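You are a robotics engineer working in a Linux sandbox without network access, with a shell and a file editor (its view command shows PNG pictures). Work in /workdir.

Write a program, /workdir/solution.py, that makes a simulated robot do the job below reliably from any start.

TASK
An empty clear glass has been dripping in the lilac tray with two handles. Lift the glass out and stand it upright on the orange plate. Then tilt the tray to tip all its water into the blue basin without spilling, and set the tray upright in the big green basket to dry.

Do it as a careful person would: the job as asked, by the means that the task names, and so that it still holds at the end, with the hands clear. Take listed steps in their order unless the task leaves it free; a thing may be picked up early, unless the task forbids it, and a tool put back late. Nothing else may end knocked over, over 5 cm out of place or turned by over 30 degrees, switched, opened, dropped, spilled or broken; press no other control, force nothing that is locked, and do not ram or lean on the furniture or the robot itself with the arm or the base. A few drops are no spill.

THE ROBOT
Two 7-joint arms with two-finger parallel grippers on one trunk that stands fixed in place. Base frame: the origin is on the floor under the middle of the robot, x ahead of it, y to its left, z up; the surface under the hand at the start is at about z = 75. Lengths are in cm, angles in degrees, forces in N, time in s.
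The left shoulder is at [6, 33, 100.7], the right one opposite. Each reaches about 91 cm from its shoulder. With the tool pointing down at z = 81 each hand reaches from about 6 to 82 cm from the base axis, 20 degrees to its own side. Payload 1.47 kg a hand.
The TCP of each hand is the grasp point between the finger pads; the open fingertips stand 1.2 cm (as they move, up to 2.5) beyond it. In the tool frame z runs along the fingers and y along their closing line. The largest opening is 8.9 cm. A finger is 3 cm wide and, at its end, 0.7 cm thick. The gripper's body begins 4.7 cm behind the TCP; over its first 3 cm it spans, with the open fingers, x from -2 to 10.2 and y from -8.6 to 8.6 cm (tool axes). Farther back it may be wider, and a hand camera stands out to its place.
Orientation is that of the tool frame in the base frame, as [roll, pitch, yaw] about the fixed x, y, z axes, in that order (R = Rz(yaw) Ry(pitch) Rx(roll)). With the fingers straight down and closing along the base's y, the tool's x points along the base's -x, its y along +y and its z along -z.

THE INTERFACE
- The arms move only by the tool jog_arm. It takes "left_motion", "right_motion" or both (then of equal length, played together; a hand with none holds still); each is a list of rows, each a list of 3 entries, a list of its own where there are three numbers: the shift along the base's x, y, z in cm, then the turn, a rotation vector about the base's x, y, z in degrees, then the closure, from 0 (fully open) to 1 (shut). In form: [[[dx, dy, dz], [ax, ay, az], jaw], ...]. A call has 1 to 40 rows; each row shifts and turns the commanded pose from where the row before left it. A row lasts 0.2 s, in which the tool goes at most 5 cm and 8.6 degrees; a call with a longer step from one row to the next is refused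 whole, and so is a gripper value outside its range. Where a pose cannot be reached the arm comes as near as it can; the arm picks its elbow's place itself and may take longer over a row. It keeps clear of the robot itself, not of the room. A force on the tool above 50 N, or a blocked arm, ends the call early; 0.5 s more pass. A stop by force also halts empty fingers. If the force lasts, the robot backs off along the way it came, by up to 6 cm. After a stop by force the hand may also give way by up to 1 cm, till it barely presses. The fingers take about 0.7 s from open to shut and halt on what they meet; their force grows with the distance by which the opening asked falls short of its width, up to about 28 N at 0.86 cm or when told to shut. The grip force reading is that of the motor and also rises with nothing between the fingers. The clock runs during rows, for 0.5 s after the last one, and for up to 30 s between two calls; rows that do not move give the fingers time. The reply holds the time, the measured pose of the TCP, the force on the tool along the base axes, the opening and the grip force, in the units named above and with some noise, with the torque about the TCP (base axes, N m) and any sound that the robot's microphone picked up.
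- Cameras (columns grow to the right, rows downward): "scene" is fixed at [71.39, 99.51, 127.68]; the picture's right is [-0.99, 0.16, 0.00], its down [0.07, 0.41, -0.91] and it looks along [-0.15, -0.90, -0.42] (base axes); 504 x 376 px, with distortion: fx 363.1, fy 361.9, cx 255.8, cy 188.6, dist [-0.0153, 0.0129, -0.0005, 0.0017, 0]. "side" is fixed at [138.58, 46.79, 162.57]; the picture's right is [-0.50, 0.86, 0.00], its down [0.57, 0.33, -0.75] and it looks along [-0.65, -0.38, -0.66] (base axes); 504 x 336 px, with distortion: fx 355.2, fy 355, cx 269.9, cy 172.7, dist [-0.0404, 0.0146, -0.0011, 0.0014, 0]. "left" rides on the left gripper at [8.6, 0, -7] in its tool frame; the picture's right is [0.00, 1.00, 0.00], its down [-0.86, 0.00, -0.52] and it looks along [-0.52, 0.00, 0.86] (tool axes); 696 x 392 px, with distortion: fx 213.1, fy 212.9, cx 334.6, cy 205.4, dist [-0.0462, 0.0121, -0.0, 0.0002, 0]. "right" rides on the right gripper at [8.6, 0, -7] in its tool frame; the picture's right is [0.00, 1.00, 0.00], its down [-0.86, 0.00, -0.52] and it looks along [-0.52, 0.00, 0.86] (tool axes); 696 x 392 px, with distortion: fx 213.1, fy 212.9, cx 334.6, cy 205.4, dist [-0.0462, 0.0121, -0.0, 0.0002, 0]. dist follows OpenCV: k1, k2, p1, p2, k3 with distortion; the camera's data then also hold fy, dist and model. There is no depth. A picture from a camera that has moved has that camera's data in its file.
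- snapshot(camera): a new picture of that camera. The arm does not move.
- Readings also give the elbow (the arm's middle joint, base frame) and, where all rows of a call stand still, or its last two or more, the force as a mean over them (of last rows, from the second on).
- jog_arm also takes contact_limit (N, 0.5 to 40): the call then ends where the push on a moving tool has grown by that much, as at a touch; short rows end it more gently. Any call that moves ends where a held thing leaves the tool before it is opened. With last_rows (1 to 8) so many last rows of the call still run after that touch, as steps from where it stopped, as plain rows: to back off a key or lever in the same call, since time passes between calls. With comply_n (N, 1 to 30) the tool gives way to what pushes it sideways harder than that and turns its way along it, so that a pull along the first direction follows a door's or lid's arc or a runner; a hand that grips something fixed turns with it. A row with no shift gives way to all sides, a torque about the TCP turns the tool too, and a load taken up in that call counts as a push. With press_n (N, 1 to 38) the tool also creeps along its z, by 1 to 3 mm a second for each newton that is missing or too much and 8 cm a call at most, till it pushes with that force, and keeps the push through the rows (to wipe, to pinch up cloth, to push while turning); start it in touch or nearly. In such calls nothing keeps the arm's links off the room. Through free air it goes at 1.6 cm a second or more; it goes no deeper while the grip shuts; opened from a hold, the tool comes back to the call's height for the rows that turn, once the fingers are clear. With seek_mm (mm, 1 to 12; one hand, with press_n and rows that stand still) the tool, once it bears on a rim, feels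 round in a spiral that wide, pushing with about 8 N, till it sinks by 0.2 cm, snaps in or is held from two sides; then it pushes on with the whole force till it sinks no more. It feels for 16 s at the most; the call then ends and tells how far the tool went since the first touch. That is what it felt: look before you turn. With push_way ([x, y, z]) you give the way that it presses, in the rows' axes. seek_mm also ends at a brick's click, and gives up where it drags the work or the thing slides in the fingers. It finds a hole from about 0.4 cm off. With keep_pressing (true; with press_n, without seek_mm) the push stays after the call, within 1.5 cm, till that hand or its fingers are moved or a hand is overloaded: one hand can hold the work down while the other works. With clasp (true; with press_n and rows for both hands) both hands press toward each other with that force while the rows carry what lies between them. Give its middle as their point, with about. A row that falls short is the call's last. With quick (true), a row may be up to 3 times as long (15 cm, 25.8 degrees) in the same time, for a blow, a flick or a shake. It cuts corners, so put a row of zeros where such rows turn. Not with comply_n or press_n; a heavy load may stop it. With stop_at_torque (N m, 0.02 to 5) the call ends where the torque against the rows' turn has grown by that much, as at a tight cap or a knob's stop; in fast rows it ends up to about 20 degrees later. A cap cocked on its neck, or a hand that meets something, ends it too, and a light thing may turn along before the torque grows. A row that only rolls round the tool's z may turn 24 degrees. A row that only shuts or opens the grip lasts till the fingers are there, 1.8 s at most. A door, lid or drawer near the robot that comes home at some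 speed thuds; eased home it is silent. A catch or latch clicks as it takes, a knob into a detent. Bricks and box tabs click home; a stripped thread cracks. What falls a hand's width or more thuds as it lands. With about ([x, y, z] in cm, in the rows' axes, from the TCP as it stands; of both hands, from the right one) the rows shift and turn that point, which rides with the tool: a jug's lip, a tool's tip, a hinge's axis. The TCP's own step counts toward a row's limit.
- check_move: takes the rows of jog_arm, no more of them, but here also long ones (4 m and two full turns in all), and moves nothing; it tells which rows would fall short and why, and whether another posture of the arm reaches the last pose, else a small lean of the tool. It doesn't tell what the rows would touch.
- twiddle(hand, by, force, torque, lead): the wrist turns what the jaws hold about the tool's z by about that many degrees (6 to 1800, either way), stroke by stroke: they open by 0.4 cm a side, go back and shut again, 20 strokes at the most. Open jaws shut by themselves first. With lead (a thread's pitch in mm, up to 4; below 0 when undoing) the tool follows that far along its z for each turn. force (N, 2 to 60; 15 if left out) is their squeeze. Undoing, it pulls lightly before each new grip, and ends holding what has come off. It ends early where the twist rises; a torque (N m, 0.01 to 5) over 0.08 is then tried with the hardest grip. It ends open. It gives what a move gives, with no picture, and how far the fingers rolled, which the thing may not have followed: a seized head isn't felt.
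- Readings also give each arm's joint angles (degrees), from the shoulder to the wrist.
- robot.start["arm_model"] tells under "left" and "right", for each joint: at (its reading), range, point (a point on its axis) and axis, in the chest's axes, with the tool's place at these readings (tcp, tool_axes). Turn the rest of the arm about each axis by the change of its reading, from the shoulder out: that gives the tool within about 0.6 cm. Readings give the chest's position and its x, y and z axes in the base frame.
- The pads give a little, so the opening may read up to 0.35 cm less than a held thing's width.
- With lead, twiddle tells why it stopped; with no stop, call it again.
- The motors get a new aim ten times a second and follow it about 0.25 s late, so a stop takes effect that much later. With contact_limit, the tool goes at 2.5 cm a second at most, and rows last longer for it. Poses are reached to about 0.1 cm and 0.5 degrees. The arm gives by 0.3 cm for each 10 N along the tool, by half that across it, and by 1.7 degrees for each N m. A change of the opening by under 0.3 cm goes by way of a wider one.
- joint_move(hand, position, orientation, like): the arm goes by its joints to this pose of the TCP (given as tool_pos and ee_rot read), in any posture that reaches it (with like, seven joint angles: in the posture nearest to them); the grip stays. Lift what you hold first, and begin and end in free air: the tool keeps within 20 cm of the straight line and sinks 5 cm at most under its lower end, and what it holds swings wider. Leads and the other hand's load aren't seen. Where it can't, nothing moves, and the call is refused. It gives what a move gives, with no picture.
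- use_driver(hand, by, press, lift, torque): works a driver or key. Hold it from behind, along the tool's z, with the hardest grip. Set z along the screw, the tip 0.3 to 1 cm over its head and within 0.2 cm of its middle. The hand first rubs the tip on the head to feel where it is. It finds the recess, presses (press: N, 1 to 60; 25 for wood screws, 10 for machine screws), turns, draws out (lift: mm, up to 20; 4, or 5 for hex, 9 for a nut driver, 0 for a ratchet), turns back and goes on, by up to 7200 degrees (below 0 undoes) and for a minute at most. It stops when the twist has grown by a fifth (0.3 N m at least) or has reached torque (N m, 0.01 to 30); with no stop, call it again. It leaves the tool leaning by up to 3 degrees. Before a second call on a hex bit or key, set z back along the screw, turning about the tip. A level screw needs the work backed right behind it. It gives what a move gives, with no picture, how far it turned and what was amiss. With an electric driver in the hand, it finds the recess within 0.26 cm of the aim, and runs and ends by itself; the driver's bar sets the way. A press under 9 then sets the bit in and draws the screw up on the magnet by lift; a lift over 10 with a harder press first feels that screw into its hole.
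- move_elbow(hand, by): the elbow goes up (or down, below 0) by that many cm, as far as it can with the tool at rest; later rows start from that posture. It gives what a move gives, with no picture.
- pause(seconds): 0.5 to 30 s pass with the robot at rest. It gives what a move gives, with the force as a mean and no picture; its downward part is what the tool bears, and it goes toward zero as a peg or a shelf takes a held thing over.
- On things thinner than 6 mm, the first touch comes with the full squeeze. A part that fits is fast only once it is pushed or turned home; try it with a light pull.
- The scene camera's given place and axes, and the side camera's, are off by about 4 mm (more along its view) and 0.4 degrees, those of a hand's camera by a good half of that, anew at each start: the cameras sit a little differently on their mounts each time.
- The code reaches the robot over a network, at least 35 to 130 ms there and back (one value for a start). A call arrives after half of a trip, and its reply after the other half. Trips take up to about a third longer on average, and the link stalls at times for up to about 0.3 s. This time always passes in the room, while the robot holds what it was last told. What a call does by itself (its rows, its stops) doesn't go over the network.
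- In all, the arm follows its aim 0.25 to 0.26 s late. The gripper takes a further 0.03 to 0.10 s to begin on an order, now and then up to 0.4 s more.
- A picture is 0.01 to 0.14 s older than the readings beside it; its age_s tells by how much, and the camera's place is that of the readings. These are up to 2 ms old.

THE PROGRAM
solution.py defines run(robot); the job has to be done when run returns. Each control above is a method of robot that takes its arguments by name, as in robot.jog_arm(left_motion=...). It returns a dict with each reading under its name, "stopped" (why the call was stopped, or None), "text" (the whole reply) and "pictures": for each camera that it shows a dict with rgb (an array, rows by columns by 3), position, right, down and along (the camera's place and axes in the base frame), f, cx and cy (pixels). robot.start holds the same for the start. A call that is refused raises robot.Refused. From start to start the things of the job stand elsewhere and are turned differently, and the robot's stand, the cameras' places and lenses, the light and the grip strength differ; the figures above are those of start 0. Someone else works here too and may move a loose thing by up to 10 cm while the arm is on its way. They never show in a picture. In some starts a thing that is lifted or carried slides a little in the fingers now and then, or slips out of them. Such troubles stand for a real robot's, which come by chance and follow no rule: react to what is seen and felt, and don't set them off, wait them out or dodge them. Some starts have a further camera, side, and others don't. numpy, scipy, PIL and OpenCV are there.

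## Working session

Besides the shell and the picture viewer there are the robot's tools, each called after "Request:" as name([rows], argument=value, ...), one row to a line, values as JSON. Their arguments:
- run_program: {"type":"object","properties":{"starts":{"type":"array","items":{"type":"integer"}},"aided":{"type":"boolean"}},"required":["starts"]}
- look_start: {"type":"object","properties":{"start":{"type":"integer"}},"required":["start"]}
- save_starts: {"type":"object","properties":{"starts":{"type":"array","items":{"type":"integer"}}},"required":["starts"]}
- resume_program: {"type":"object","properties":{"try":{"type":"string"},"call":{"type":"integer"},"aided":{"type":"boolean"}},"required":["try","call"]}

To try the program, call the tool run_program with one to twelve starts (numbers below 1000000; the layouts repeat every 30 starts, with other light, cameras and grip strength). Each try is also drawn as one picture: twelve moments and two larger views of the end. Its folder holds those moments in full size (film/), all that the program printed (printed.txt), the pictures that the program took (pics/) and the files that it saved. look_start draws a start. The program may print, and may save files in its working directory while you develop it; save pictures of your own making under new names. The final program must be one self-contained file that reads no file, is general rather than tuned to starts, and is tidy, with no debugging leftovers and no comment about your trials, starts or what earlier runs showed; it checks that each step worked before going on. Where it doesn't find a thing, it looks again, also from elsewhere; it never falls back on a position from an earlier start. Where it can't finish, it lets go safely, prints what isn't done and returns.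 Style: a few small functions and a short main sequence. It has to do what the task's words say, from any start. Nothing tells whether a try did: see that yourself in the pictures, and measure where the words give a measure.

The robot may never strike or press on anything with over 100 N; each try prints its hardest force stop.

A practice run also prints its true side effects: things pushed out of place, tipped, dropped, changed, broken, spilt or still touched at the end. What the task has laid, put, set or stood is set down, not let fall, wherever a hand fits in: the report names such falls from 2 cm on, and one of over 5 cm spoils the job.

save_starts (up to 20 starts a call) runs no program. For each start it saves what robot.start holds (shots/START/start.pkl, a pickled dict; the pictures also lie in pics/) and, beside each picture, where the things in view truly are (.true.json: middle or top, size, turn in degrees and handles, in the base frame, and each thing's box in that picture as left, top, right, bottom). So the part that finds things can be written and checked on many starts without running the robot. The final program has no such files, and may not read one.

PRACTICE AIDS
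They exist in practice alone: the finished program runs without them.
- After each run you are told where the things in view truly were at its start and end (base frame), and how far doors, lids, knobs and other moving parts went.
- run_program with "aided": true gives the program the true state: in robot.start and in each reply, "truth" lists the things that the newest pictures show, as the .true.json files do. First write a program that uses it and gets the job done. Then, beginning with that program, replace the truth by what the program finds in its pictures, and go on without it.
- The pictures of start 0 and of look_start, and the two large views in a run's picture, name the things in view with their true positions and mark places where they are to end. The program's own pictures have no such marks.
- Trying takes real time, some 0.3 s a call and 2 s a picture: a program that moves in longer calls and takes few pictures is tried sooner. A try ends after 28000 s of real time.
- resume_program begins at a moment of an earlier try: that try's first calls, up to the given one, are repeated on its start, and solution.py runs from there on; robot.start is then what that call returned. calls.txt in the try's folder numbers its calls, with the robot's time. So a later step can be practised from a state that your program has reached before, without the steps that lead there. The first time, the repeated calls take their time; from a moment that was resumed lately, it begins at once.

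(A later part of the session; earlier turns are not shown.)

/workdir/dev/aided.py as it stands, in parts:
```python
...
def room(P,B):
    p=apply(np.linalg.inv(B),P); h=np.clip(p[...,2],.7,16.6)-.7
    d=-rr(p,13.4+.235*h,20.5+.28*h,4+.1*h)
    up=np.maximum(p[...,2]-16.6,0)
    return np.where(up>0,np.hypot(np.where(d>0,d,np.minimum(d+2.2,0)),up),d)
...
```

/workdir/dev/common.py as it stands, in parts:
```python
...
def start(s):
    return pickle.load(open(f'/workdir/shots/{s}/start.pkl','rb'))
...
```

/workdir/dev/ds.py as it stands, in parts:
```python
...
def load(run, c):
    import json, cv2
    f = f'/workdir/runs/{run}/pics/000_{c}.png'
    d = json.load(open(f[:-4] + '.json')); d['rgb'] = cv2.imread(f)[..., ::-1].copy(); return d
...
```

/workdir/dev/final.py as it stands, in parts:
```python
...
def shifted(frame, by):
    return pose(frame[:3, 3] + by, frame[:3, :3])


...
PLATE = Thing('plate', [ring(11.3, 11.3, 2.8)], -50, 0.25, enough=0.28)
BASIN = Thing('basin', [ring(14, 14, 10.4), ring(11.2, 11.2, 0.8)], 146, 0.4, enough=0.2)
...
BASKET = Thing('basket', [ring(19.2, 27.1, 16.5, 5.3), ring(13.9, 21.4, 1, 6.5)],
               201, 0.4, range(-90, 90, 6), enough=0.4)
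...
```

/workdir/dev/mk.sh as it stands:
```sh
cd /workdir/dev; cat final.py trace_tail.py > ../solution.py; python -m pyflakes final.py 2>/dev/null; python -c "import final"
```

```bash
cd /workdir; bash dev/mk.sh; awk 'length>120' dev/final.py | head; cat dev/summ.py | head -40; ls runs | tail -5; python - <<'E'
import json,glob,collections
S=collections.defaultdict(set)
for f in glob.glob('/workdir/shots/*/pics/*.true.json'):
    d=json.load(open(f))
    things=d if isinstance(d,list) else d.get('things',d)
    for t in things:
        if isinstance(t,dict) and 'size' in t: S[t['name']].add(tuple(t['size']))
for k,v in S.items(): print(k,len(v),list(v)[:4])
E
```

```text
# per-run digest: time, postures, fit shares, stops and sounds
import sys, glob, re, pickle, numpy as np
for d in sorted(sum([glob.glob(f'/workdir/runs/{p}_start*') for p in sys.argv[1:]], []), key=lambda d: int(d.split('start')[1])):
    L = open(d + '/trace.txt').read().split('\n')
    q = lambda pat, i=-1: ([re.search(r'q (\[.*?\])', l).group(1).replace(' ', '') for l in L if re.search(pat, l) and ' q [' in l] or ['-'])[i]
    n = lambda pat: ','.join(re.search(r' n (\S+)', l).group(1)[2:] or '0' for l in L if l.startswith('FIT') and re.search(pat, l))
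    odd = [re.sub(r'.* q \[.*?\] ', '', l)[:25].strip() + '@' + l.split()[2].split('/')[-1] for l in L if ' q [' in l and re.sub(r'.* q \[.*?\]', '', l).strip() and 'lower_onto' not in l]
    print(d.split('/')[-1], '| svy', n(r'survey'), 'gl', n(r' glass n'), 'near', n(r' l .*approach_tray/reach_for'), 'held', n('check_hold'), 'bsn', n('empty_tray/reach_for basin'), 'tip', n('empty_tray/held_tray'), 'end', n(r'stands_in_basket tray'), *odd[:3])
021_start89
021_start90
021_start91
021_start92
021_start93
tumbler 1 [(8.0, 7.8, 9.2)]
deep plate 1 [(22.4, 22.4, 3.1)]
deep tray 1 [(22.2, 24.2, 6.2)]
rinsing basin 1 [(28.0, 28.0, 10.6)]
basket 1 [(25.0, 39.0)]
enamel mug 1 [(11.8, 8.6, 8.0)]
```

Request:
run_program(starts=[94,95,96,97,98,99,100,101,102,103,104,105], aided=true)

```text
start 94: the program ran to its end; ended at 112 s after 60 calls; force stops 0; side effects: none; picture: runs/022_start94/film.png
truly, at the start (base frame, cm): tumbler middle [55.0, -3.0, 80.0], turned -90.0 degrees; deep plate middle [65.2, -37.0, 76.5], turned 81.0 degrees; deep tray middle [55.0, -3.0, 78.1], turned 0.0 degrees; rinsing basin middle [43.5, 35.8, 80.3], turned 53.0 degrees; basket top [87.7, 37.5, 75.7], turned 180.0 degrees
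truly, at the end (base frame, cm): tumbler middle [65.2, -36.9, 80.0], turned -126.0 degrees; deep plate middle [65.2, -37.0, 76.5], turned 81.0 degrees; deep tray middle [87.9, 34.8, 78.8], turned 69.0 degrees; rinsing basin middle [43.5, 35.8, 80.3], turned 53.0 degrees; basket top [87.7, 37.5, 75.7], turned 180.0 degrees; dish basket middle [87.7, 37.5, 83.3], turned 180.0 degrees; enamel mug middle [40.0, -36.5, 79.0], turned -90.0 degrees
Done: the glass stands on the plate and the emptied tray in the basket.

start 95: the program ran to its end; ended at 121 s after 60 calls; force stops 0; side effects: none; picture: runs/022_start95/film.png
truly, at the start (base frame, cm): tumbler middle [55.0, -3.0, 80.0], turned -90.0 degrees; deep plate middle [63.7, -35.5, 76.5], turned 166.0 degrees; deep tray middle [55.0, -3.0, 78.1], turned 0.0 degrees; rinsing basin middle [39.1, 31.3, 80.3], turned -89.0 degrees; basket top [85.0, 20.0, 75.7], turned 0.0 degrees
truly, at the end (base frame, cm): tumbler middle [63.6, -35.7, 80.0], turned -124.0 degrees; deep plate middle [63.7, -35.5, 76.5], turned 166.0 degrees; deep tray middle [85.4, 20.5, 78.8], turned 75.0 degrees; rinsing basin middle [39.1, 31.3, 80.3], turned -89.0 degrees; basket top [85.0, 20.0, 75.7], turned 0.0 degrees; dish basket middle [85.0, 20.0, 83.3], turned 0.0 degrees; enamel mug middle [40.0, -36.5, 79.0], turned -90.0 degrees
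Done: the glass stands on the plate and the emptied tray in the basket.

start 96: the program ran to its end; ended at 114 s after 60 calls; force stops 0; side effects: none; picture: runs/022_start96/film.png
truly, at the start (base frame, cm): tumbler middle [55.0, -3.0, 80.0], turned -90.0 degrees; deep plate middle [57.3, -39.9, 76.5], turned -179.0 degrees; deep tray middle [55.0, -3.0, 78.1], turned 0.0 degrees; rinsing basin middle [40.5, 30.9, 80.3], turned -107.0 degrees; basket top [88.1, 35.8, 75.7], turned 92.0 degrees
truly, at the end (base frame, cm): tumbler middle [57.0, -39.8, 80.0], turned -131.0 degrees; deep plate middle [57.3, -39.9, 76.5], turned -179.0 degrees; deep tray middle [87.8, 37.4, 78.8], turned 14.0 degrees; rinsing basin middle [40.5, 30.9, 80.3], turned -107.0 degrees; basket top [88.1, 35.8, 75.7], turned 92.0 degrees; dish basket middle [88.1, 35.8, 83.3], turned 92.0 degrees; enamel mug middle [40.0, -36.5, 79.0], turned -90.0 degrees
Done: the glass stands on the plate and the emptied tray in the basket.

start 97: the program ran to its end; ended at 155 s after 79 calls; force stops 0; side effects: none; picture: runs/022_start97/film.png
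truly, at the start (base frame, cm): tumbler middle [55.0, -3.0, 80.0], turned -90.0 degrees; deep plate middle [66.7, -34.4, 76.5], turned -35.0 degrees; deep tray middle [55.0, -3.0, 78.1], turned 0.0 degrees; rinsing basin middle [43.6, 39.6, 80.3], turned 81.0 degrees; basket top [85.0, 20.0, 75.7], turned 0.0 degrees; enamel mug middle [40.0, -36.5, 79.0], turned -90.0 degrees
truly, at the end (base frame, cm): tumbler middle [66.4, -34.4, 80.0], turned -124.0 degrees; deep plate middle [66.7, -34.4, 76.5], turned -35.0 degrees; deep tray middle [84.6, 20.8, 78.8], turned 74.0 degrees; rinsing basin middle [43.6, 39.6, 80.3], turned 81.0 degrees; basket top [85.0, 20.0, 75.7], turned 0.0 degrees; dish basket middle [85.0, 20.0, 83.3], turned 0.0 degrees; enamel mug middle [40.0, -36.5, 79.0], turned -90.0 degrees
Trying again: the tray slid in the fingers.
Done: the glass stands on the plate and the emptied tray in the basket.

start 98: the program ran to its end; ended at 117 s after 60 calls; force stops 0; side effects: none; picture: runs/022_start98/film.png
truly, at the start (base frame, cm): tumbler middle [55.0, -3.0, 80.0], turned -90.0 degrees; deep plate middle [63.2, -43.4, 76.5], turned 99.0 degrees; deep tray middle [55.0, -3.0, 78.1], turned 0.0 degrees; rinsing basin middle [42.6, 33.8, 80.3], turned 123.0 degrees; basket top [92.4, 23.4, 75.7], turned 7.0 degrees
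truly, at the end (base frame, cm): tumbler middle [63.1, -43.7, 80.0], turned -132.0 degrees; deep plate middle [63.2, -43.4, 76.5], turned 99.0 degrees; deep tray middle [91.8, 32.2, 78.8], turned 71.0 degrees; rinsing basin middle [42.6, 33.8, 80.3], turned 123.0 degrees; basket top [92.4, 23.4, 75.7], turned 7.0 degrees; dish basket middle [92.4, 23.4, 83.3], turned 7.0 degrees; enamel mug middle [40.0, -36.5, 79.0], turned -90.0 degrees
Done: the glass stands on the plate and the emptied tray in the basket.

start 99: the program ran to its end; ended at 118 s after 60 calls; force stops 0; side effects: none; picture: runs/022_start99/film.png
truly, at the start (base frame, cm): tumbler middle [55.0, 2.0, 80.0], turned -90.0 degrees; deep plate middle [63.9, -30.0, 76.5], turned -47.0 degrees; deep tray middle [55.0, 2.0, 78.1], turned 0.0 degrees; rinsing basin middle [50.1, 35.4, 80.3], turned -177.0 degrees; basket top [85.0, 25.0, 75.7], turned 0.0 degrees; enamel mug middle [40.0, -31.5, 79.0], turned -90.0 degrees
truly, at the end (base frame, cm): tumbler middle [63.4, -29.9, 80.0], turned -126.0 degrees; deep plate middle [63.9, -30.0, 76.5], turned -47.0 degrees; deep tray middle [85.0, 25.6, 78.8], turned 80.0 degrees; rinsing basin middle [50.1, 35.4, 80.3], turned -177.0 degrees; basket top [85.0, 25.0, 75.7], turned 0.0 degrees; dish basket middle [85.0, 25.0, 83.3], turned 0.0 degrees; enamel mug middle [40.0, -31.5, 79.0], turned -90.0 degrees
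Done: the glass stands on the plate and the emptied tray in the basket.

start 100: the program ran to its end; ended at 119 s after 60 calls; force stops 0; side effects: none; picture: runs/022_start100/film.png
truly, at the start (base frame, cm): tumbler middle [60.0, 7.0, 80.0], turned -90.0 degrees; deep plate middle [70.7, -34.9, 76.5], turned 101.0 degrees; deep tray middle [60.0, 7.0, 78.1], turned 0.0 degrees; rinsing basin middle [51.2, 44.5, 80.3], turned -3.0 degrees; basket top [90.0, 30.0, 75.7], turned 0.0 degrees
truly, at the end (base frame, cm): tumbler middle [70.2, -35.0, 80.0], turned -128.0 degrees; deep plate middle [70.7, -34.9, 76.5], turned 101.0 degrees; deep tray middle [89.8, 31.6, 78.8], turned 75.0 degrees; rinsing basin middle [51.2, 44.5, 80.3], turned -3.0 degrees; basket top [90.0, 30.0, 75.7], turned 0.0 degrees; dish basket middle [90.0, 30.0, 83.3], turned 0.0 degrees; enamel mug middle [45.0, -26.5, 79.0], turned -90.0 degrees
Done: the glass stands on the plate and the emptied tray in the basket.

start 101: the program ran to its end; ended at 114 s after 60 calls; force stops 0; side effects: none; picture: runs/022_start101/film.png
truly, at the start (base frame, cm): tumbler middle [55.0, -3.0, 80.0], turned -90.0 degrees; deep plate middle [66.3, -31.7, 76.5], turned 15.0 degrees; deep tray middle [55.0, -3.0, 78.1], turned 0.0 degrees; rinsing basin middle [43.4, 33.6, 80.3], turned 150.0 degrees; basket top [85.0, 20.0, 75.7], turned 0.0 degrees
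truly, at the end (base frame, cm): tumbler middle [66.3, -31.9, 80.0], turned -123.0 degrees; deep plate middle [66.3, -31.7, 76.5], turned 15.0 degrees; deep tray middle [84.4, 24.0, 78.8], turned 71.0 degrees; rinsing basin middle [43.4, 33.6, 80.3], turned 150.0 degrees; basket top [85.0, 20.0, 75.7], turned 0.0 degrees; dish basket middle [85.0, 20.0, 83.3], turned 0.0 degrees; enamel mug middle [40.0, -36.5, 79.0], turned -90.0 degrees
Done: the glass stands on the plate and the emptied tray in the basket.

start 102: the program ran to its end; ended at 118 s after 60 calls; force stops 0; side effects: none; picture: runs/022_start102/film.png
truly, at the start (base frame, cm): tumbler middle [55.0, 2.0, 80.0], turned -90.0 degrees; deep plate middle [61.1, -26.7, 76.5], turned 83.0 degrees; deep tray middle [55.0, 2.0, 78.1], turned 0.0 degrees; rinsing basin middle [42.8, 36.0, 80.3], turned -173.0 degrees; basket top [85.0, 25.0, 75.7], turned 0.0 degrees; enamel mug middle [40.0, -31.5, 79.0], turned -90.0 degrees
truly, at the end (base frame, cm): tumbler middle [61.1, -26.6, 80.0], turned -119.0 degrees; deep plate middle [61.1, -26.7, 76.5], turned 83.0 degrees; deep tray middle [85.4, 26.2, 78.8], turned 72.0 degrees; rinsing basin middle [42.8, 36.0, 80.3], turned -173.0 degrees; basket top [85.0, 25.0, 75.7], turned 0.0 degrees; dish basket middle [85.0, 25.0, 83.3], turned 0.0 degrees; enamel mug middle [40.0, -31.5, 79.0], turned -90.0 degrees
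Done: the glass stands on the plate and the emptied tray in the basket.

start 103: the program ran to its end; ended at 119 s after 60 calls; force stops 0; side effects: none; picture: runs/022_start103/film.png
truly, at the start (base frame, cm): tumbler middle [55.0, -3.0, 80.0], turned -90.0 degrees; deep plate middle [61.3, -33.7, 76.5], turned 104.0 degrees; deep tray middle [55.0, -3.0, 78.1], turned 0.0 degrees; rinsing basin middle [43.5, 36.5, 80.3], turned 88.0 degrees; basket top [85.0, 20.0, 75.7], turned 0.0 degrees
truly, at the end (base frame, cm): tumbler middle [61.0, -33.7, 80.0], turned -123.0 degrees; deep plate middle [61.3, -33.7, 76.5], turned 104.0 degrees; deep tray middle [85.5, 20.4, 78.8], turned 75.0 degrees; rinsing basin middle [43.5, 36.5, 80.3], turned 88.0 degrees; basket top [85.0, 20.0, 75.7], turned 0.0 degrees; dish basket middle [85.0, 20.0, 83.3], turned 0.0 degrees; enamel mug middle [40.0, -36.5, 79.0], turned -90.0 degrees
Done: the glass stands on the plate and the emptied tray in the basket.

start 104: the program ran to its end; ended at 118 s after 60 calls; force stops 0; side effects: none; picture: runs/022_start104/film.png
truly, at the start (base frame, cm): tumbler middle [55.0, -3.0, 80.0], turned -90.0 degrees; deep plate middle [63.8, -41.7, 76.5], turned -169.0 degrees; deep tray middle [55.0, -3.0, 78.1], turned 0.0 degrees; rinsing basin middle [42.4, 37.6, 80.3], turned 117.0 degrees; basket top [85.0, 20.0, 75.7], turned 0.0 degrees
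truly, at the end (base frame, cm): tumbler middle [63.6, -41.9, 80.0], turned -130.0 degrees; deep plate middle [63.8, -41.7, 76.5], turned -169.0 degrees; deep tray middle [85.0, 20.7, 78.8], turned 75.0 degrees; rinsing basin middle [42.4, 37.6, 80.3], turned 117.0 degrees; basket top [85.0, 20.0, 75.7], turned 0.0 degrees; dish basket middle [85.0, 20.0, 83.3], turned 0.0 degrees; enamel mug middle [40.0, -36.5, 79.0], turned -90.0 degrees
Done: the glass stands on the plate and the emptied tray in the basket.

start 105: the program ran to its end; ended at 160 s after 88 calls; force stops 0; side effects: none; picture: runs/022_start105/film.png
truly, at the start (base frame, cm): tumbler middle [55.0, -3.0, 80.0], turned -90.0 degrees; deep plate middle [62.7, -32.4, 76.5], turned -57.0 degrees; deep tray middle [55.0, -3.0, 78.1], turned 0.0 degrees; rinsing basin middle [47.6, 39.5, 80.3], turned 114.0 degrees; basket top [90.2, 26.4, 75.7], turned -175.0 degrees
truly, at the end (base frame, cm): tumbler middle [62.3, -32.5, 80.0], turned -124.0 degrees; deep plate middle [62.7, -32.4, 76.5], turned -57.0 degrees; deep tray middle [89.9, 34.5, 78.8], turned 74.0 degrees; rinsing basin middle [47.6, 39.5, 80.3], turned 114.0 degrees; basket top [90.2, 26.4, 75.7], turned -175.0 degrees; dish basket middle [90.2, 26.4, 83.3], turned -175.0 degrees; enamel mug middle [40.0, -36.5, 79.0], turned -90.0 degrees
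Trying again: the tray slid in the fingers.
Trying again: the tray slid in the fingers.
Done: the glass stands on the plate and the emptied tray in the basket.
```

```bash
cd /workdir; python dev/summ.py 022 | cut -c1-260; grep -v FIT runs/022_start105/trace.txt | cut -c1-170 | sed -n 15,75p; grep 'FIT.*held' runs/022_start105/trace.txt | cut -c1-220
```

```text
022_start94 | svy 00,70,87,53,86 gl 00,79,00 near 57,62 held 45,47,47,45,50 bsn 33 tip 58 end 59
022_start95 | svy 00,63,74,62,88 gl 96,70,97 near 52,52 held 47,47,47,47,47 bsn 46 tip 47 end 69
022_start96 | svy 93,70,78,70,85 gl 00,80,00 near 60,62 held 46,49,50,50,44 bsn 39 tip 52 end 68
022_start97 | svy 00,65,68,66,90 gl 00,78,00 near 65,56,65,60 held 47,48,48,47,53,47,52,50 bsn 33 tip 57 end 76
022_start98 | svy 00,71,82,53,81 gl 99,72,00 near 57,57 held 47,47,47,47,47 bsn 32 tip 50 end 75
022_start99 | svy 00,58,89,70,89 gl 00,78,00 near 60,53 held 47,47,48,47,47 bsn 34 tip 60 end 72
022_start100 | svy 00,49,66,52,88 gl 00,73,00 near 60,57 held 47,47,47,47,47 bsn 49 tip 67 end 72
022_start101 | svy 00,77,85,57,84 gl 00,78,00 near 62,62 held 53,56,46,48,53 bsn 46 tip 59 end 73
022_start102 | svy 00,60,87,45,71 gl 93,72,00 near 57,52 held 47,47,47,47,44 bsn 35 tip 56 end 79
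022_start103 | svy 00,63,85,64,89 gl 99,71,00 near 59,58 held 47,47,47,48,47 bsn 35 tip 62 end 72
022_start104 | svy 00,78,80,62,88 gl 98,73,00 near 56,57 held 47,47,48,48,47 bsn 35 tip 62 end 68
022_start105 | svy 00,71,83,57,89 gl 00,79,00 near 58,61,59,57,59,53 held 42,41,47,47,47,48,49 bsn 33 tip 53 end 76
 46.3 r stand_glass/to_lookout/move_by_joints 0 [ 52.03 -25.98 116.01] F [0.6, -0.5, -0.1] w 8.85 q [46, -38, -44, 134, 40, 39, -79] 
 48.3 l empty_tray/pick_tray/approach_tray/set_jaw 1 [ 73.03  27.41 113.94] F [0.1, 0.4, -0.1] w 4.44 q [31, 10, -27, 99, 1, 28, 5] 
 53.4 l empty_tray/pick_tray/approach_tray/reach_for/move_by_joints 0 [ 45.25  -2.5  101.68] F [-1.2, 0.4, 0.2] w 4.44 q [133, 44, -109, 125, 70, 58, -99] 
 55.8 l empty_tray/pick_tray/approach_tray/reach_for 5 [42.3  -3.07 86.56] F [-0.2, 0.1, 0.3] w 4.44 q [128, 44, -86, 135, 92, 42, -114] 
 60.3 l empty_tray/pick_tray 15 [44.69 -2.86 79.53] F [0.1, -0.4, 0.6] w 4.44 q [114, 50, -72, 131, 106, 43, -124] 
 61.5 l empty_tray/pick_tray/grasp/set_jaw 1 [44.77 -2.84 79.6 ] F [0.5, -0.6, 1.6] w 1.36 q [114, 50, -72, 131, 106, 43, -125] 
 63.6 l empty_tray/pick_tray 7 [44.61 -2.96 83.07] F [-0.9, 0.1, -1.8] w 1.4 q [117, 47, -78, 132, 98, 43, -120] 
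 65.6 l empty_tray/pick_tray/check_hold/put_back/lower_onto 24 [44.66 -2.89 82.18] F [-0.5, 1.1, -0.4] w 1.41 q [117, 48, -76, 132, 101, 43, -122] stopped in row 6 (left 
 66.7 l empty_tray/pick_tray/check_hold/put_back/release/set_jaw 1 [44.67 -2.9  82.19] F [0.9, -0.2, 1.2] w 2.87 q [116, 48, -76, 131, 100, 43, -121] 
 69.3 l empty_tray/pick_tray/approach_tray/rise 10 [ 44.73  -2.98 101.99] F [-0.1, 0.3, 0.9] w 2.87 q [134, 44, -109, 124, 68, 58, -98] 
 70.4 l empty_tray/pick_tray/approach_tray/set_jaw 1 [ 44.76  -2.91 102.05] F [0.8, -0.6, 0.1] w 4.48 q [134, 43, -109, 124, 68, 58, -98] 
 73.1 l empty_tray/pick_tray/approach_tray/reach_for/move_by_joints 0 [ 45.85  -2.63 101.63] F [0.8, 0.6, -0.5] w 4.48 q [131, 42, -107, 123, 68, 58, -99] 
 75.5 l empty_tray/pick_tray/approach_tray/reach_for 5 [43.06 -2.96 86.55] F [0.3, 0.1, 0.0] w 4.48 q [126, 44, -86, 134, 91, 42, -114] 
 80.0 l empty_tray/pick_tray 15 [45.14 -3.09 79.53] F [0.4, 0.3, -0.3] w 4.48 q [112, 50, -72, 130, 105, 43, -125] 
 81.2 l empty_tray/pick_tray/grasp/set_jaw 1 [45.19 -3.08 79.61] F [1.0, 0.7, 2.2] w 1.35 q [112, 50, -72, 130, 105, 43, -125] 
 83.3 l empty_tray/pick_tray 7 [45.14 -2.99 83.06] F [0.2, 0.0, -0.1] w 1.42 q [116, 46, -77, 131, 98, 43, -121] 
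 86.0 l empty_tray/pick_tray/check_hold/put_back/lower_onto 24 [45.18 -2.97 81.37] F [0.9, -0.2, 0.5] w 1.42 q [114, 48, -74, 130, 102, 43, -123] stopped in row 9 (left h
 87.0 l empty_tray/pick_tray/check_hold/put_back/release/set_jaw 1 [45.19 -2.97 81.37] F [-0.7, -0.2, 0.0] w 2.84 q [114, 48, -74, 130, 102, 43, -123] 
 89.9 l empty_tray/pick_tray/approach_tray/rise 11 [ 45.07  -2.94 101.99] F [0.8, 0.0, -0.1] w 2.84 q [133, 43, -109, 124, 68, 58, -99] 
 90.9 l empty_tray/pick_tray/approach_tray/set_jaw 1 [ 45.08  -2.95 101.99] F [0.1, -0.4, 0.0] w 4.47 q [133, 43, -109, 124, 68, 58, -99] 
 93.9 l empty_tray/pick_tray/approach_tray/reach_for/move_by_joints 0 [ 46.08  -2.61 101.56] F [-0.4, 0.8, -0.1] w 4.47 q [131, 42, -107, 123, 69, 57, -100] 
 96.4 l empty_tray/pick_tray/approach_tray/reach_for 5 [43.27 -3.05 86.66] F [0.0, 0.0, 0.1] w 4.47 q [125, 44, -85, 134, 91, 43, -115] 
100.8 l empty_tray/pick_tray 15 [45.43 -2.93 79.59] F [0.1, -0.8, -0.2] w 4.47 q [111, 49, -71, 129, 104, 43, -126] 
102.1 l empty_tray/pick_tray/grasp/set_jaw 1 [45.47 -2.92 79.65] F [1.3, 0.1, 1.1] w 1.37 q [111, 49, -71, 130, 104, 43, -126] 
104.2 l empty_tray/pick_tray 7 [45.44 -2.97 83.11] F [0.5, -0.5, -2.3] w 1.37 q [115, 46, -77, 130, 97, 43, -121] 
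108.8 l empty_tray/pick_tray/rise 19 [45.48 -2.96 94.47] F [0.3, 0.5, -2.1] w 1.37 q [128, 42, -97, 128, 77, 50, -106] 
114.9 l empty_tray/reach_for/present/carry 26 [57.64 18.93 95.04] F [0.1, -0.5, -2.5] w 1.37 q [79, 76, -98, 86, 45, 94, 36] 
118.2 l empty_tray/reach_for/present 12 [ 57.29  20.25 102.  ] F [0.2, -0.1, -1.6] w 1.37 q [73, 58, -100, 87, 53, 101, 29] 
125.3 l empty_tray 26 [ 54.16  42.68 109.27] F [-0.2, 0.2, -1.6] w 1.37 q [8, 36, -66, 89, 82, 134, 1] 
128.9 l empty_tray 0 [ 54.16  42.68 109.27] F [-0.7, 1.1, -1.6] w 1.37 q [8, 36, -66, 89, 82, 134, 1] 
133.8 l empty_tray 16 [57.71 19.3  93.01] F [-0.4, -0.4, -1.2] w 1.37 q [74, 75, -93, 81, 41, 97, 39] 
138.4 l stow_tray/set_in_basket/reach_for/carry 17 [ 82.75  23.79 100.68] F [-0.1, 0.0, -0.8] w 1.37 q [42, 67, -76, 51, 48, 64, -24] 
140.7 l stow_tray/set_in_basket 1 [ 82.85  23.92 100.61] F [-0.1, 0.9, -0.9] w 1.37 q [42, 68, -77, 51, 47, 63, -25] 
148.0 l stow_tray/set_in_basket 17 [86.86 23.77 84.56] F [1.1, 0.0, -0.8] w 1.37 q [31, 83, -69, 37, 46, 54, -16] 
151.9 l stow_tray/set_in_basket/lower_onto 28 [86.9  23.63 81.13] F [0.0, -0.5, 1.3] w 1.37 q [30, 86, -67, 36, 46, 51, -14] stopped in row 16 (left hand): the force on t
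153.0 l stow_tray/set_in_basket/release/set_jaw 1 [86.9  23.65 81.12] F [-0.9, 1.3, -0.1] w 2.89 q [30, 86, -67, 36, 46, 51, -14] 
154.6 l stow_tray/stands_in_basket/rise 5 [86.81 23.64 86.1 ] F [-0.1, 0.8, 0.3] w 2.89 q [31, 81, -67, 37, 44, 54, -16] 
157.6 l stow_tray/stands_in_basket 12 [83.86 23.88 97.01] F [1.1, 0.0, 0.3] w 2.89 q [40, 69, -72, 51, 44, 59, -23] 
160.2 l stow_tray/stands_in_basket 6 [ 76.47  27.9  105.93] F [-0.6, -0.7, 0.7] w 2.89 q [62, 41, -73, 95, 64, 35, -34] 
FIT 16 l empty_tray/pick_tray/check_hold/held_tray tray n 0.42 [53.73 -2.8  76.92] yaw -89 tilt 8.8 err [-1.2   0.38  1.48] tilt 3
FIT 21 l empty_tray/pick_tray/check_hold/held_tray tray n 0.41 [54.1  -2.94 76.85] yaw -89 tilt 9.4 err [-0.89  0.24  1.1 ] tilt 5
FIT 26 l empty_tray/pick_tray/check_hold/held_tray tray n 0.47 [54.89 -3.21 77.86] yaw -91 tilt 2.7 err [-0.37  0.01 -0.04] tilt 3
FIT 27 l empty_tray/pick_tray/check_hold/held_tray tray n 0.47 [55.01 -3.31 89.18] yaw -92 tilt 2.7 err [-0.24  0.01 -0.12] tilt 3
FIT 28 l empty_tray/reach_for/present/check_hold/held_tray tray n 0.47 [50.47 25.25 89.57] yaw 52 tilt 5.8 err [0.57 0.25 0.35] tilt 4
FIT 30 r empty_tray/held_tray tray n 0.53 [ 48.3   36.1  103.28] yaw -1 tilt 101.7 err [ 0.31  1.18 -0.25] tilt 104
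FIT 31 l stow_tray/set_in_basket/check_hold/held_tray tray n 0.48 [50.02 25.6  88.58] yaw 54 tilt 0.3 err [0.71 0.41 0.48] tilt 2
FIT 33 l stow_tray/set_in_basket/check_hold/held_tray tray n 0.49 [85.82 33.37 95.91] yaw -14 tilt 2.3 err [ 0.52 -0.51  0.61] tilt 1
```

View /workdir/runs/022_start105/film.png

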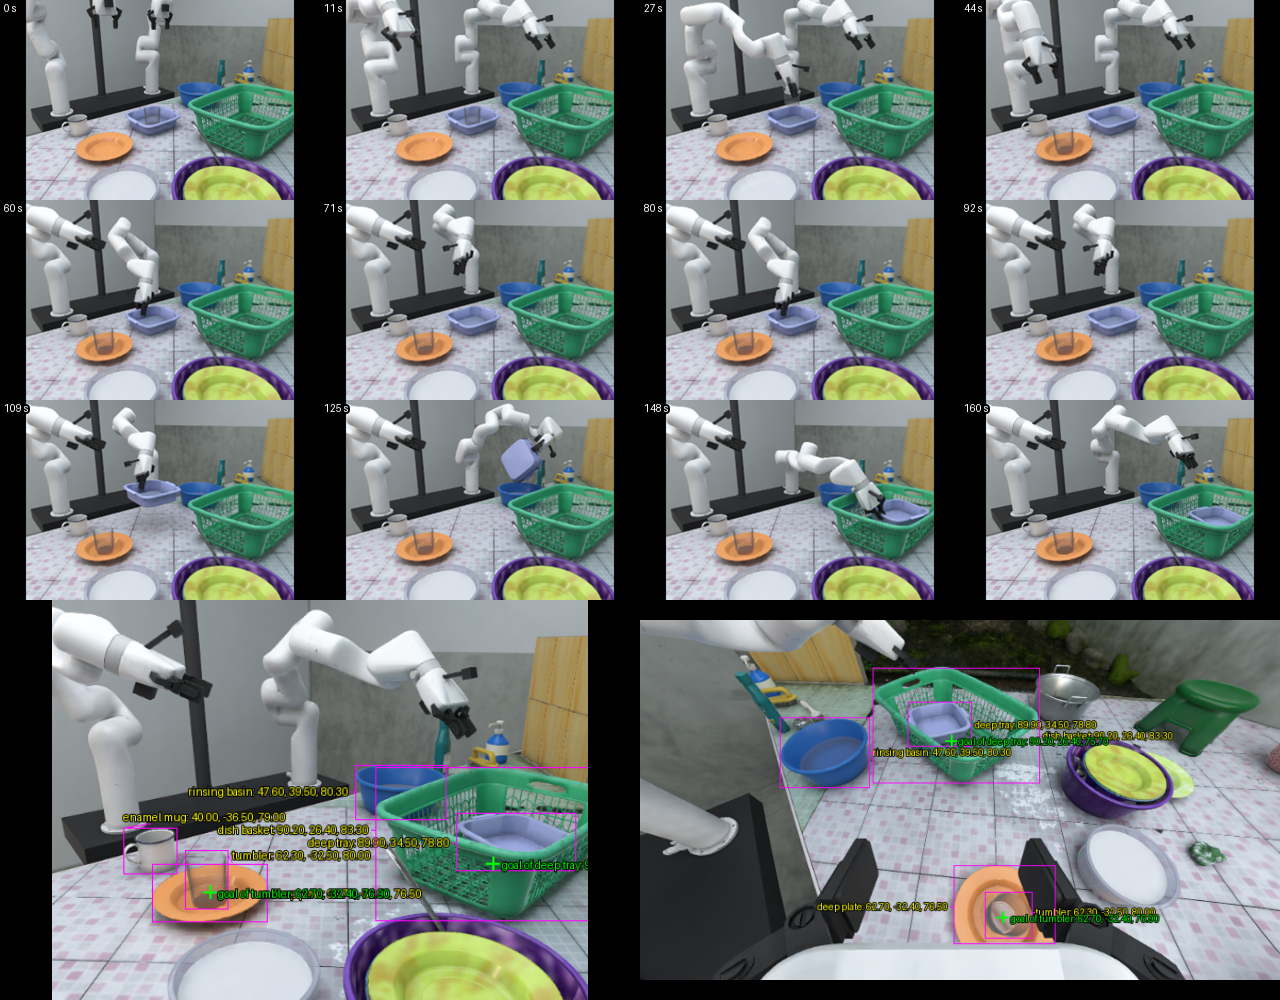

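```bash
cd /workdir/dev; cat > moved_tail.py <<'E'


# ======== practice only: the remembered place of a target is wrong by 10 cm ========
def _spoil(func, thing):
    def spoiled(room):
        func(room)
        a = np.random.default_rng(int(room.robot.start['pictures']['left']['rgb'].sum()) + len(thing.name)).uniform(0, 2 * np.pi)
        by = 10 * np.array([np.cos(a), np.sin(a), 0])
        print('offset', thing.name, by[:2].round(0), end='; ')
        room.at[thing] = shifted(room.at[thing], by)
    spoiled.__name__ = func.__name__
    return spoiled
pick_glass, pick_tray, empty_tray = _spoil(pick_glass, PLATE), _spoil(pick_tray, BASIN), _spoil(empty_tray, BASKET)
E
cat final.py moved_tail.py trace_tail.py > ../solution.py; python -c "import sys; sys.path.insert(0,'..'); import solution"
```

```text
(no output)
```

Request:
run_program(starts=[94,95,96,98,99,100,101,102,103,104], aided=true)

```text
start 94: the program ran to its end; ended at 121 s after 68 calls; force stops 0; side effects: none; picture: runs/023_start94/film.png
truly, at the start (base frame, cm): tumbler middle [55.0, -3.0, 80.0], turned -90.0 degrees; deep plate middle [65.2, -37.0, 76.5], turned 81.0 degrees; deep tray middle [55.0, -3.0, 78.1], turned 0.0 degrees; rinsing basin middle [43.5, 35.8, 80.3], turned 53.0 degrees; basket top [87.7, 37.5, 75.7], turned 180.0 degrees
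truly, at the end (base frame, cm): tumbler middle [64.7, -37.0, 80.0], turned -128.0 degrees; deep plate middle [65.2, -37.0, 76.5], turned 81.0 degrees; deep tray middle [87.8, 38.1, 78.8], turned 68.0 degrees; rinsing basin middle [43.5, 35.8, 80.3], turned 53.0 degrees; basket top [87.7, 37.5, 75.7], turned 180.0 degrees; dish basket middle [87.7, 37.5, 83.3], turned 180.0 degrees; enamel mug middle [40.0, -36.5, 79.0], turned -90.0 degrees
offset plate [-9.  5.]; offset basin [-9.  5.]; offset basket [-6.  8.]; Done: the glass stands on the plate and the emptied tray in the basket.

start 95: the program ran to its end; ended at 132 s after 67 calls; force stops 0; side effects: none; picture: runs/023_start95/film.png
truly, at the start (base frame, cm): tumbler middle [55.0, -3.0, 80.0], turned -90.0 degrees; deep plate middle [63.7, -35.5, 76.5], turned 166.0 degrees; deep tray middle [55.0, -3.0, 78.1], turned 0.0 degrees; rinsing basin middle [39.1, 31.3, 80.3], turned -89.0 degrees; basket top [85.0, 20.0, 75.7], turned 0.0 degrees
truly, at the end (base frame, cm): tumbler middle [63.7, -35.4, 80.0], turned -124.0 degrees; deep plate middle [63.7, -35.5, 76.5], turned 166.0 degrees; deep tray middle [85.5, 20.5, 78.8], turned 75.0 degrees; rinsing basin middle [39.1, 31.3, 80.3], turned -89.0 degrees; basket top [85.0, 20.0, 75.7], turned 0.0 degrees; dish basket middle [85.0, 20.0, 83.3], turned 0.0 degrees; enamel mug middle [40.0, -36.5, 79.0], turned -90.0 degrees
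offset plate [-5. -9.]; offset basin [-5. -9.]; Trying again: the left hand did not get through: out of reach.
offset basket [-10.   3.]; Done: the glass stands on the plate and the emptied tray in the basket.

start 96: the program ran to its end; ended at 125 s after 66 calls; force stops 0; side effects: none; picture: runs/023_start96/film.png
truly, at the start (base frame, cm): tumbler middle [55.0, -3.0, 80.0], turned -90.0 degrees; deep plate middle [57.3, -39.9, 76.5], turned -179.0 degrees; deep tray middle [55.0, -3.0, 78.1], turned 0.0 degrees; rinsing basin middle [40.5, 30.9, 80.3], turned -107.0 degrees; basket top [88.1, 35.8, 75.7], turned 92.0 degrees
truly, at the end (base frame, cm): tumbler middle [57.2, -40.0, 80.0], turned -129.0 degrees; deep plate middle [57.3, -39.9, 76.5], turned -179.0 degrees; deep tray middle [86.7, 36.3, 78.8], turned 15.0 degrees; rinsing basin middle [40.5, 30.9, 80.3], turned -107.0 degrees; basket top [88.1, 35.8, 75.7], turned 92.0 degrees; dish basket middle [88.1, 35.8, 83.3], turned 92.0 degrees; enamel mug middle [40.0, -36.5, 79.0], turned -90.0 degrees
offset plate [3. 9.]; offset basin [3. 9.]; offset basket [-2. 10.]; Done: the glass stands on the plate and the emptied tray in the basket.

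start 98: the program ran to its end; ended at 127 s after 66 calls; force stops 0; side effects: none; picture: runs/023_start98/film.png
truly, at the start (base frame, cm): tumbler middle [55.0, -3.0, 80.0], turned -90.0 degrees; deep plate middle [63.2, -43.4, 76.5], turned 99.0 degrees; deep tray middle [55.0, -3.0, 78.1], turned 0.0 degrees; rinsing basin middle [42.6, 33.8, 80.3], turned 123.0 degrees; basket top [92.4, 23.4, 75.7], turned 7.0 degrees
truly, at the end (base frame, cm): tumbler middle [63.1, -43.5, 80.0], turned -132.0 degrees; deep plate middle [63.2, -43.4, 76.5], turned 99.0 degrees; deep tray middle [91.9, 32.1, 78.8], turned 70.0 degrees; rinsing basin middle [42.6, 33.8, 80.3], turned 123.0 degrees; basket top [92.4, 23.4, 75.7], turned 7.0 degrees; dish basket middle [92.4, 23.4, 83.3], turned 7.0 degrees; enamel mug middle [40.0, -36.5, 79.0], turned -90.0 degrees
offset plate [6. 8.]; offset basin [6. 8.]; offset basket [-2. 10.]; Done: the glass stands on the plate and the emptied tray in the basket.

start 99: the program ran to its end; ended at 127 s after 66 calls; force stops 0; side effects: none; picture: runs/023_start99/film.png
truly, at the start (base frame, cm): tumbler middle [55.0, 2.0, 80.0], turned -90.0 degrees; deep plate middle [63.9, -30.0, 76.5], turned -47.0 degrees; deep tray middle [55.0, 2.0, 78.1], turned 0.0 degrees; rinsing basin middle [50.1, 35.4, 80.3], turned -177.0 degrees; basket top [85.0, 25.0, 75.7], turned 0.0 degrees; enamel mug middle [40.0, -31.5, 79.0], turned -90.0 degrees
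truly, at the end (base frame, cm): tumbler middle [63.5, -29.8, 80.0], turned -122.0 degrees; deep plate middle [63.9, -30.0, 76.5], turned -47.0 degrees; deep tray middle [84.7, 25.9, 78.8], turned 77.0 degrees; rinsing basin middle [50.1, 35.4, 80.3], turned -177.0 degrees; basket top [85.9, 24.9, 75.7], turned 1.0 degrees; dish basket middle [85.9, 24.9, 83.3], turned 1.0 degrees; enamel mug middle [40.0, -31.5, 79.0], turned -90.0 degrees
offset plate [-10.  -2.]; offset basin [-10.  -2.]; offset basket [ 7. -7.]; Done: the glass stands on the plate and the emptied tray in the basket.

start 100: the program ran to its end; ended at 125 s after 66 calls; force stops 0; side effects: none; picture: runs/023_start100/film.png
truly, at the start (base frame, cm): tumbler middle [60.0, 7.0, 80.0], turned -90.0 degrees; deep plate middle [70.7, -34.9, 76.5], turned 101.0 degrees; deep tray middle [60.0, 7.0, 78.1], turned 0.0 degrees; rinsing basin middle [51.2, 44.5, 80.3], turned -3.0 degrees; basket top [90.0, 30.0, 75.7], turned 0.0 degrees
truly, at the end (base frame, cm): tumbler middle [70.5, -35.0, 80.0], turned -129.0 degrees; deep plate middle [70.7, -34.9, 76.5], turned 101.0 degrees; deep tray middle [93.3, 35.2, 78.8], turned 66.0 degrees; rinsing basin middle [51.2, 44.5, 80.3], turned -3.0 degrees; basket top [93.5, 29.7, 75.7], turned -2.0 degrees; dish basket middle [93.5, 29.7, 83.3], turned -2.0 degrees; enamel mug middle [45.0, -26.5, 79.0], turned -90.0 degrees
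offset plate [-9.  3.]; offset basin [-9.  3.]; offset basket [10.  1.]; Done: the glass stands on the plate and the emptied tray in the basket.

start 101: the program ran to its end; ended at 142 s after 76 calls; force stops 0; side effects: none; picture: runs/023_start101/film.png
truly, at the start (base frame, cm): tumbler middle [55.0, -3.0, 80.0], turned -90.0 degrees; deep plate middle [66.3, -31.7, 76.5], turned 15.0 degrees; deep tray middle [55.0, -3.0, 78.1], turned 0.0 degrees; rinsing basin middle [43.4, 33.6, 80.3], turned 150.0 degrees; basket top [85.0, 20.0, 75.7], turned 0.0 degrees
truly, at the end (base frame, cm): tumbler middle [66.3, -31.9, 80.0], turned -131.0 degrees; deep plate middle [66.3, -31.7, 76.5], turned 15.0 degrees; deep tray middle [85.0, 23.4, 78.8], turned 74.0 degrees; rinsing basin middle [43.4, 33.6, 80.3], turned 150.0 degrees; basket top [85.0, 20.0, 75.7], turned 0.0 degrees; dish basket middle [85.0, 20.0, 83.3], turned 0.0 degrees; enamel mug middle [40.0, -36.5, 79.0], turned -90.0 degrees
Trying again: the glass slipped out of the fingers.
offset plate [10. -1.]; offset basin [10. -1.]; offset basket [ 6. -8.]; Done: the glass stands on the plate and the emptied tray in the basket.

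start 102: the program ran to its end; ended at 130 s after 66 calls; force stops 0; side effects: none; picture: runs/023_start102/film.png
truly, at the start (base frame, cm): tumbler middle [55.0, 2.0, 80.0], turned -90.0 degrees; deep plate middle [61.1, -26.7, 76.5], turned 83.0 degrees; deep tray middle [55.0, 2.0, 78.1], turned 0.0 degrees; rinsing basin middle [42.8, 36.0, 80.3], turned -173.0 degrees; basket top [85.0, 25.0, 75.7], turned 0.0 degrees; enamel mug middle [40.0, -31.5, 79.0], turned -90.0 degrees
truly, at the end (base frame, cm): tumbler middle [61.0, -26.8, 80.0], turned -119.0 degrees; deep plate middle [61.1, -26.7, 76.5], turned 83.0 degrees; deep tray middle [83.5, 25.8, 78.8], turned 77.0 degrees; rinsing basin middle [42.8, 36.0, 80.3], turned -173.0 degrees; basket top [85.0, 25.0, 75.7], turned 0.0 degrees; dish basket middle [85.0, 25.0, 83.3], turned 0.0 degrees; enamel mug middle [40.0, -31.5, 79.0], turned -90.0 degrees
offset plate [-10.   1.]; offset basin [-10.   1.]; offset basket [-8. -6.]; Done: the glass stands on the plate and the emptied tray in the basket.

start 103: the program ran to its end; ended at 131 s after 66 calls; force stops 0; side effects: none; picture: runs/023_start103/film.png
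truly, at the start (base frame, cm): tumbler middle [55.0, -3.0, 80.0], turned -90.0 degrees; deep plate middle [61.3, -33.7, 76.5], turned 104.0 degrees; deep tray middle [55.0, -3.0, 78.1], turned 0.0 degrees; rinsing basin middle [43.5, 36.5, 80.3], turned 88.0 degrees; basket top [85.0, 20.0, 75.7], turned 0.0 degrees
truly, at the end (base frame, cm): tumbler middle [61.0, -33.7, 80.0], turned -123.0 degrees; deep plate middle [61.3, -33.7, 76.5], turned 104.0 degrees; deep tray middle [86.1, 21.1, 78.8], turned 75.0 degrees; rinsing basin middle [43.5, 36.5, 80.3], turned 88.0 degrees; basket top [85.8, 20.0, 75.7], turned 0.0 degrees; dish basket middle [85.8, 20.0, 83.3], turned 0.0 degrees; enamel mug middle [40.0, -36.5, 79.0], turned -90.0 degrees
offset plate [  2. -10.]; offset basin [  2. -10.]; offset basket [8. 6.]; Done: the glass stands on the plate and the emptied tray in the basket.

start 104: the program ran to its end; ended at 126 s after 66 calls; force stops 0; side effects: none; picture: runs/023_start104/film.png
truly, at the start (base frame, cm): tumbler middle [55.0, -3.0, 80.0], turned -90.0 degrees; deep plate middle [63.8, -41.7, 76.5], turned -169.0 degrees; deep tray middle [55.0, -3.0, 78.1], turned 0.0 degrees; rinsing basin middle [42.4, 37.6, 80.3], turned 117.0 degrees; basket top [85.0, 20.0, 75.7], turned 0.0 degrees
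truly, at the end (base frame, cm): tumbler middle [63.6, -41.8, 80.0], turned -130.0 degrees; deep plate middle [63.8, -41.7, 76.5], turned -169.0 degrees; deep tray middle [85.1, 20.5, 78.8], turned 75.0 degrees; rinsing basin middle [42.4, 37.6, 80.3], turned 117.0 degrees; basket top [85.0, 20.0, 75.7], turned 0.0 degrees; dish basket middle [85.0, 20.0, 83.3], turned 0.0 degrees; enamel mug middle [40.0, -36.5, 79.0], turned -90.0 degrees
offset plate [-9. -4.]; offset basin [-9. -4.]; offset basket [-7.  7.]; Done: the glass stands on the plate and the emptied tray in the basket.
```

```bash
cd /workdir; grep -v FIT runs/023_start95/trace.txt | cut -c1-260 | grep -n 'empty_tray' | tail -14; grep 'FIT.*bas' runs/023_start95/trace.txt | cut -c1-200; echo; grep -v FIT runs/023_start100/trace.txt | cut -c1-200 | grep stow_tray | head -5
```

```text
17: 51.4 l spoiled/empty_tray/spoiled/pick_tray/approach_tray/set_jaw 1 [ 68.    22.49 114.01] F [1.1, -0.6, 0.2] w 4.45 q [18, 0, -8, 108, -16, 28, 22] 
18: 56.4 l spoiled/empty_tray/spoiled/pick_tray/approach_tray/reach_for/move_by_joints 0 [ 45.17  -3.14 101.62] F [0.5, 0.1, 1.1] w 4.45 q [133, 44, -108, 124, 69, 58, -98] 
19: 58.8 l spoiled/empty_tray/spoiled/pick_tray/approach_tray/reach_for 5 [42.75 -2.91 86.54] F [-0.7, 0.1, 0.7] w 4.45 q [127, 44, -86, 135, 92, 42, -114] 
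20: 63.3 l spoiled/empty_tray/spoiled/pick_tray 15 [44.93 -2.72 79.51] F [0.1, -0.9, 0.1] w 4.45 q [113, 50, -72, 130, 105, 43, -124] 
21: 64.5 l spoiled/empty_tray/spoiled/pick_tray/grasp/set_jaw 1 [44.95 -2.69 79.53] F [0.8, -0.6, 1.4] w 1.35 q [113, 50, -72, 131, 105, 43, -124] 
22: 67.5 l spoiled/empty_tray/spoiled/pick_tray 11 [40.9  -2.72 83.06] F [0.4, 0.1, -2.2] w 1.35 q [126, 44, -81, 137, 100, 40, -119] 
23: 72.2 l spoiled/empty_tray/spoiled/pick_tray/rise 19 [40.88 -2.72 94.47] F [-1.1, 0.5, -2.1] w 1.35 q [141, 43, -104, 136, 77, 48, -103] 
24: 76.2 l spoiled/empty_tray/reach_for/present/carry 21 [34.38 -5.44 94.58] F [-0.5, -0.4, -2.4] w 1.35 q [153, 54, -98, 131, 36, 46, -2]  left hand out of reach, approached as far as the arm can: row 12 (row 12: the arm would meet the robot's body; short by 
25: 79.1 l spoiled/empty_tray/reach_for/present/carry 11 [33.13 -0.33 94.97] F [-0.4, 0.4, -1.8] w 1.35 q [137, 49, -91, 113, 18, 78, 57] 
26: 82.2 l spoiled/empty_tray/reach_for/present 11 [ 33.65   1.31 102.01] F [0.2, -0.2, -0.9] w 1.35 q [152, 35, -117, 120, 29, 77, 45] 
27: 86.9 l spoiled/empty_tray/reach_for/present 18 [ 38.46  10.06 102.06] F [0.1, 0.7, -2.2] w 1.35 q [150, 34, -126, 125, 26, 74, 34] 
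28: 93.2 l spoiled/empty_tray 26 [ 46.1   30.36 109.36] F [-0.3, -0.6, -0.9] w 1.35 q [129, -14, -152, 103, 50, 115, 3] 
29: 96.8 l spoiled/empty_tray 0 [ 46.09  30.39 109.33] F [0.1, 0.9, -1.3] w 1.35 q [129, -14, -152, 103, 50, 114, 3] 
30:100.9 l spoiled/empty_tray 16 [38.05  8.33 92.95] F [-0.3, 0.6, -2.0] w 1.35 q [134, 63, -99, 125, 31, 74, 36] 
FIT 2 l survey/find basin n 0.74 [39.08 31.37 75.  ] yaw 0 tilt 0.0 err [-0.02  0.07] tilt 0
FIT 3 l survey/find basket n 0.62 [84.81 19.89 75.  ] yaw 0 tilt 0.0 err [-0.19 -0.11] tilt None
FIT 4 l survey/reach_for basket n 0.86 [84.9  19.98 75.  ] yaw 0 tilt 0.0 err [-0.1  -0.02] tilt None
FIT 14 r spoiled/empty_tray/spoiled/pick_tray/approach_tray basin n 0.88 [38.83 31.64 75.  ] yaw 1 tilt 0.0 err [-0.27  0.34] tilt 0
FIT 14 r spoiled/empty_tray/spoiled/pick_tray/approach_tray basket n 0.56 [85.08 20.05 75.  ] yaw 0 tilt 0.0 err [0.08 0.05] tilt None
FIT 20 r spoiled/empty_tray/reach_for basin n 0.66 [38.91 31.65 75.  ] yaw 3 tilt 0.0 err [-0.19  0.35] tilt 0
FIT 21 r spoiled/empty_tray/reach_for basin n 0.64 [38.96 31.56 75.  ] yaw -4 tilt 0.0 err [-0.14  0.26] tilt 0
FIT 23 l stow_tray/set_in_basket/check_hold/held_tray tray n 0.48 [33.82 17.47 88.31] yaw 25 tilt 0.4 err [-0.16 -0.03 -0.1 ] tilt 0
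FIT 24 r stow_tray/set_in_basket/reach_for basket n 0.45 [85.11 20.03 75.  ] yaw 0 tilt 0.0 err [0.11 0.03] tilt None
FIT 25 r stow_tray/set_in_basket/reach_for basket n 0.55 [85.08 20.05 75.  ] yaw 0 tilt 0.0 err [0.08 0.05] tilt None
FIT 26 l stow_tray/set_in_basket/check_hold/held_tray tray n 0.47 [80.84 20.56 96.19] yaw -15 tilt 0.7 err [-0.19  0.15 -0.11] tilt 0
FIT 27 l stow_tray/stands_in_basket basket n 0.85 [85.01 19.97 75.  ] yaw 0 tilt 0.0 err [ 0.01 -0.03] tilt None
FIT 27 l stow_tray/stands_in_basket tray n 0.69 [85.67 20.52 75.  ] yaw -16 tilt 0.0 err [ 0.17  0.02 -0.7 ] tilt 0

100.6 l stow_tray/set_in_basket/reach_for/carry 21 [ 87.17  29.13 100.54] F [-1.1, 0.3, -1.5] w 1.38 q [17, 65, -57, 34, 62, 65, -63] 
103.3 l stow_tray/set_in_basket/reach_for/carry 4 [ 84.98  21.73 100.45] F [-0.2, -0.4, -0.4] w 1.38 q [34, 64, -68, 47, 59, 62, -43] 
106.1 l stow_tray/set_in_basket 2 [85.27 25.33 99.95] F [0.4, -1.0, -1.6] w 1.38 q [34, 65, -69, 48, 56, 60, -38] 
113.3 l stow_tray/set_in_basket 17 [89.18 25.2  84.02] F [-0.5, 0.2, -0.7] w 1.38 q [21, 83, -61, 28, 55, 51, -30] 
117.4 l stow_tray/set_in_basket/lower_onto 28 [89.2  25.27 80.26] F [0.4, -0.3, 0.1] w 1.38 q [19, 88, -62, 24, 56, 49, -28] stopped in row 18 (left hand): the force on the tool changed by as much as 
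```

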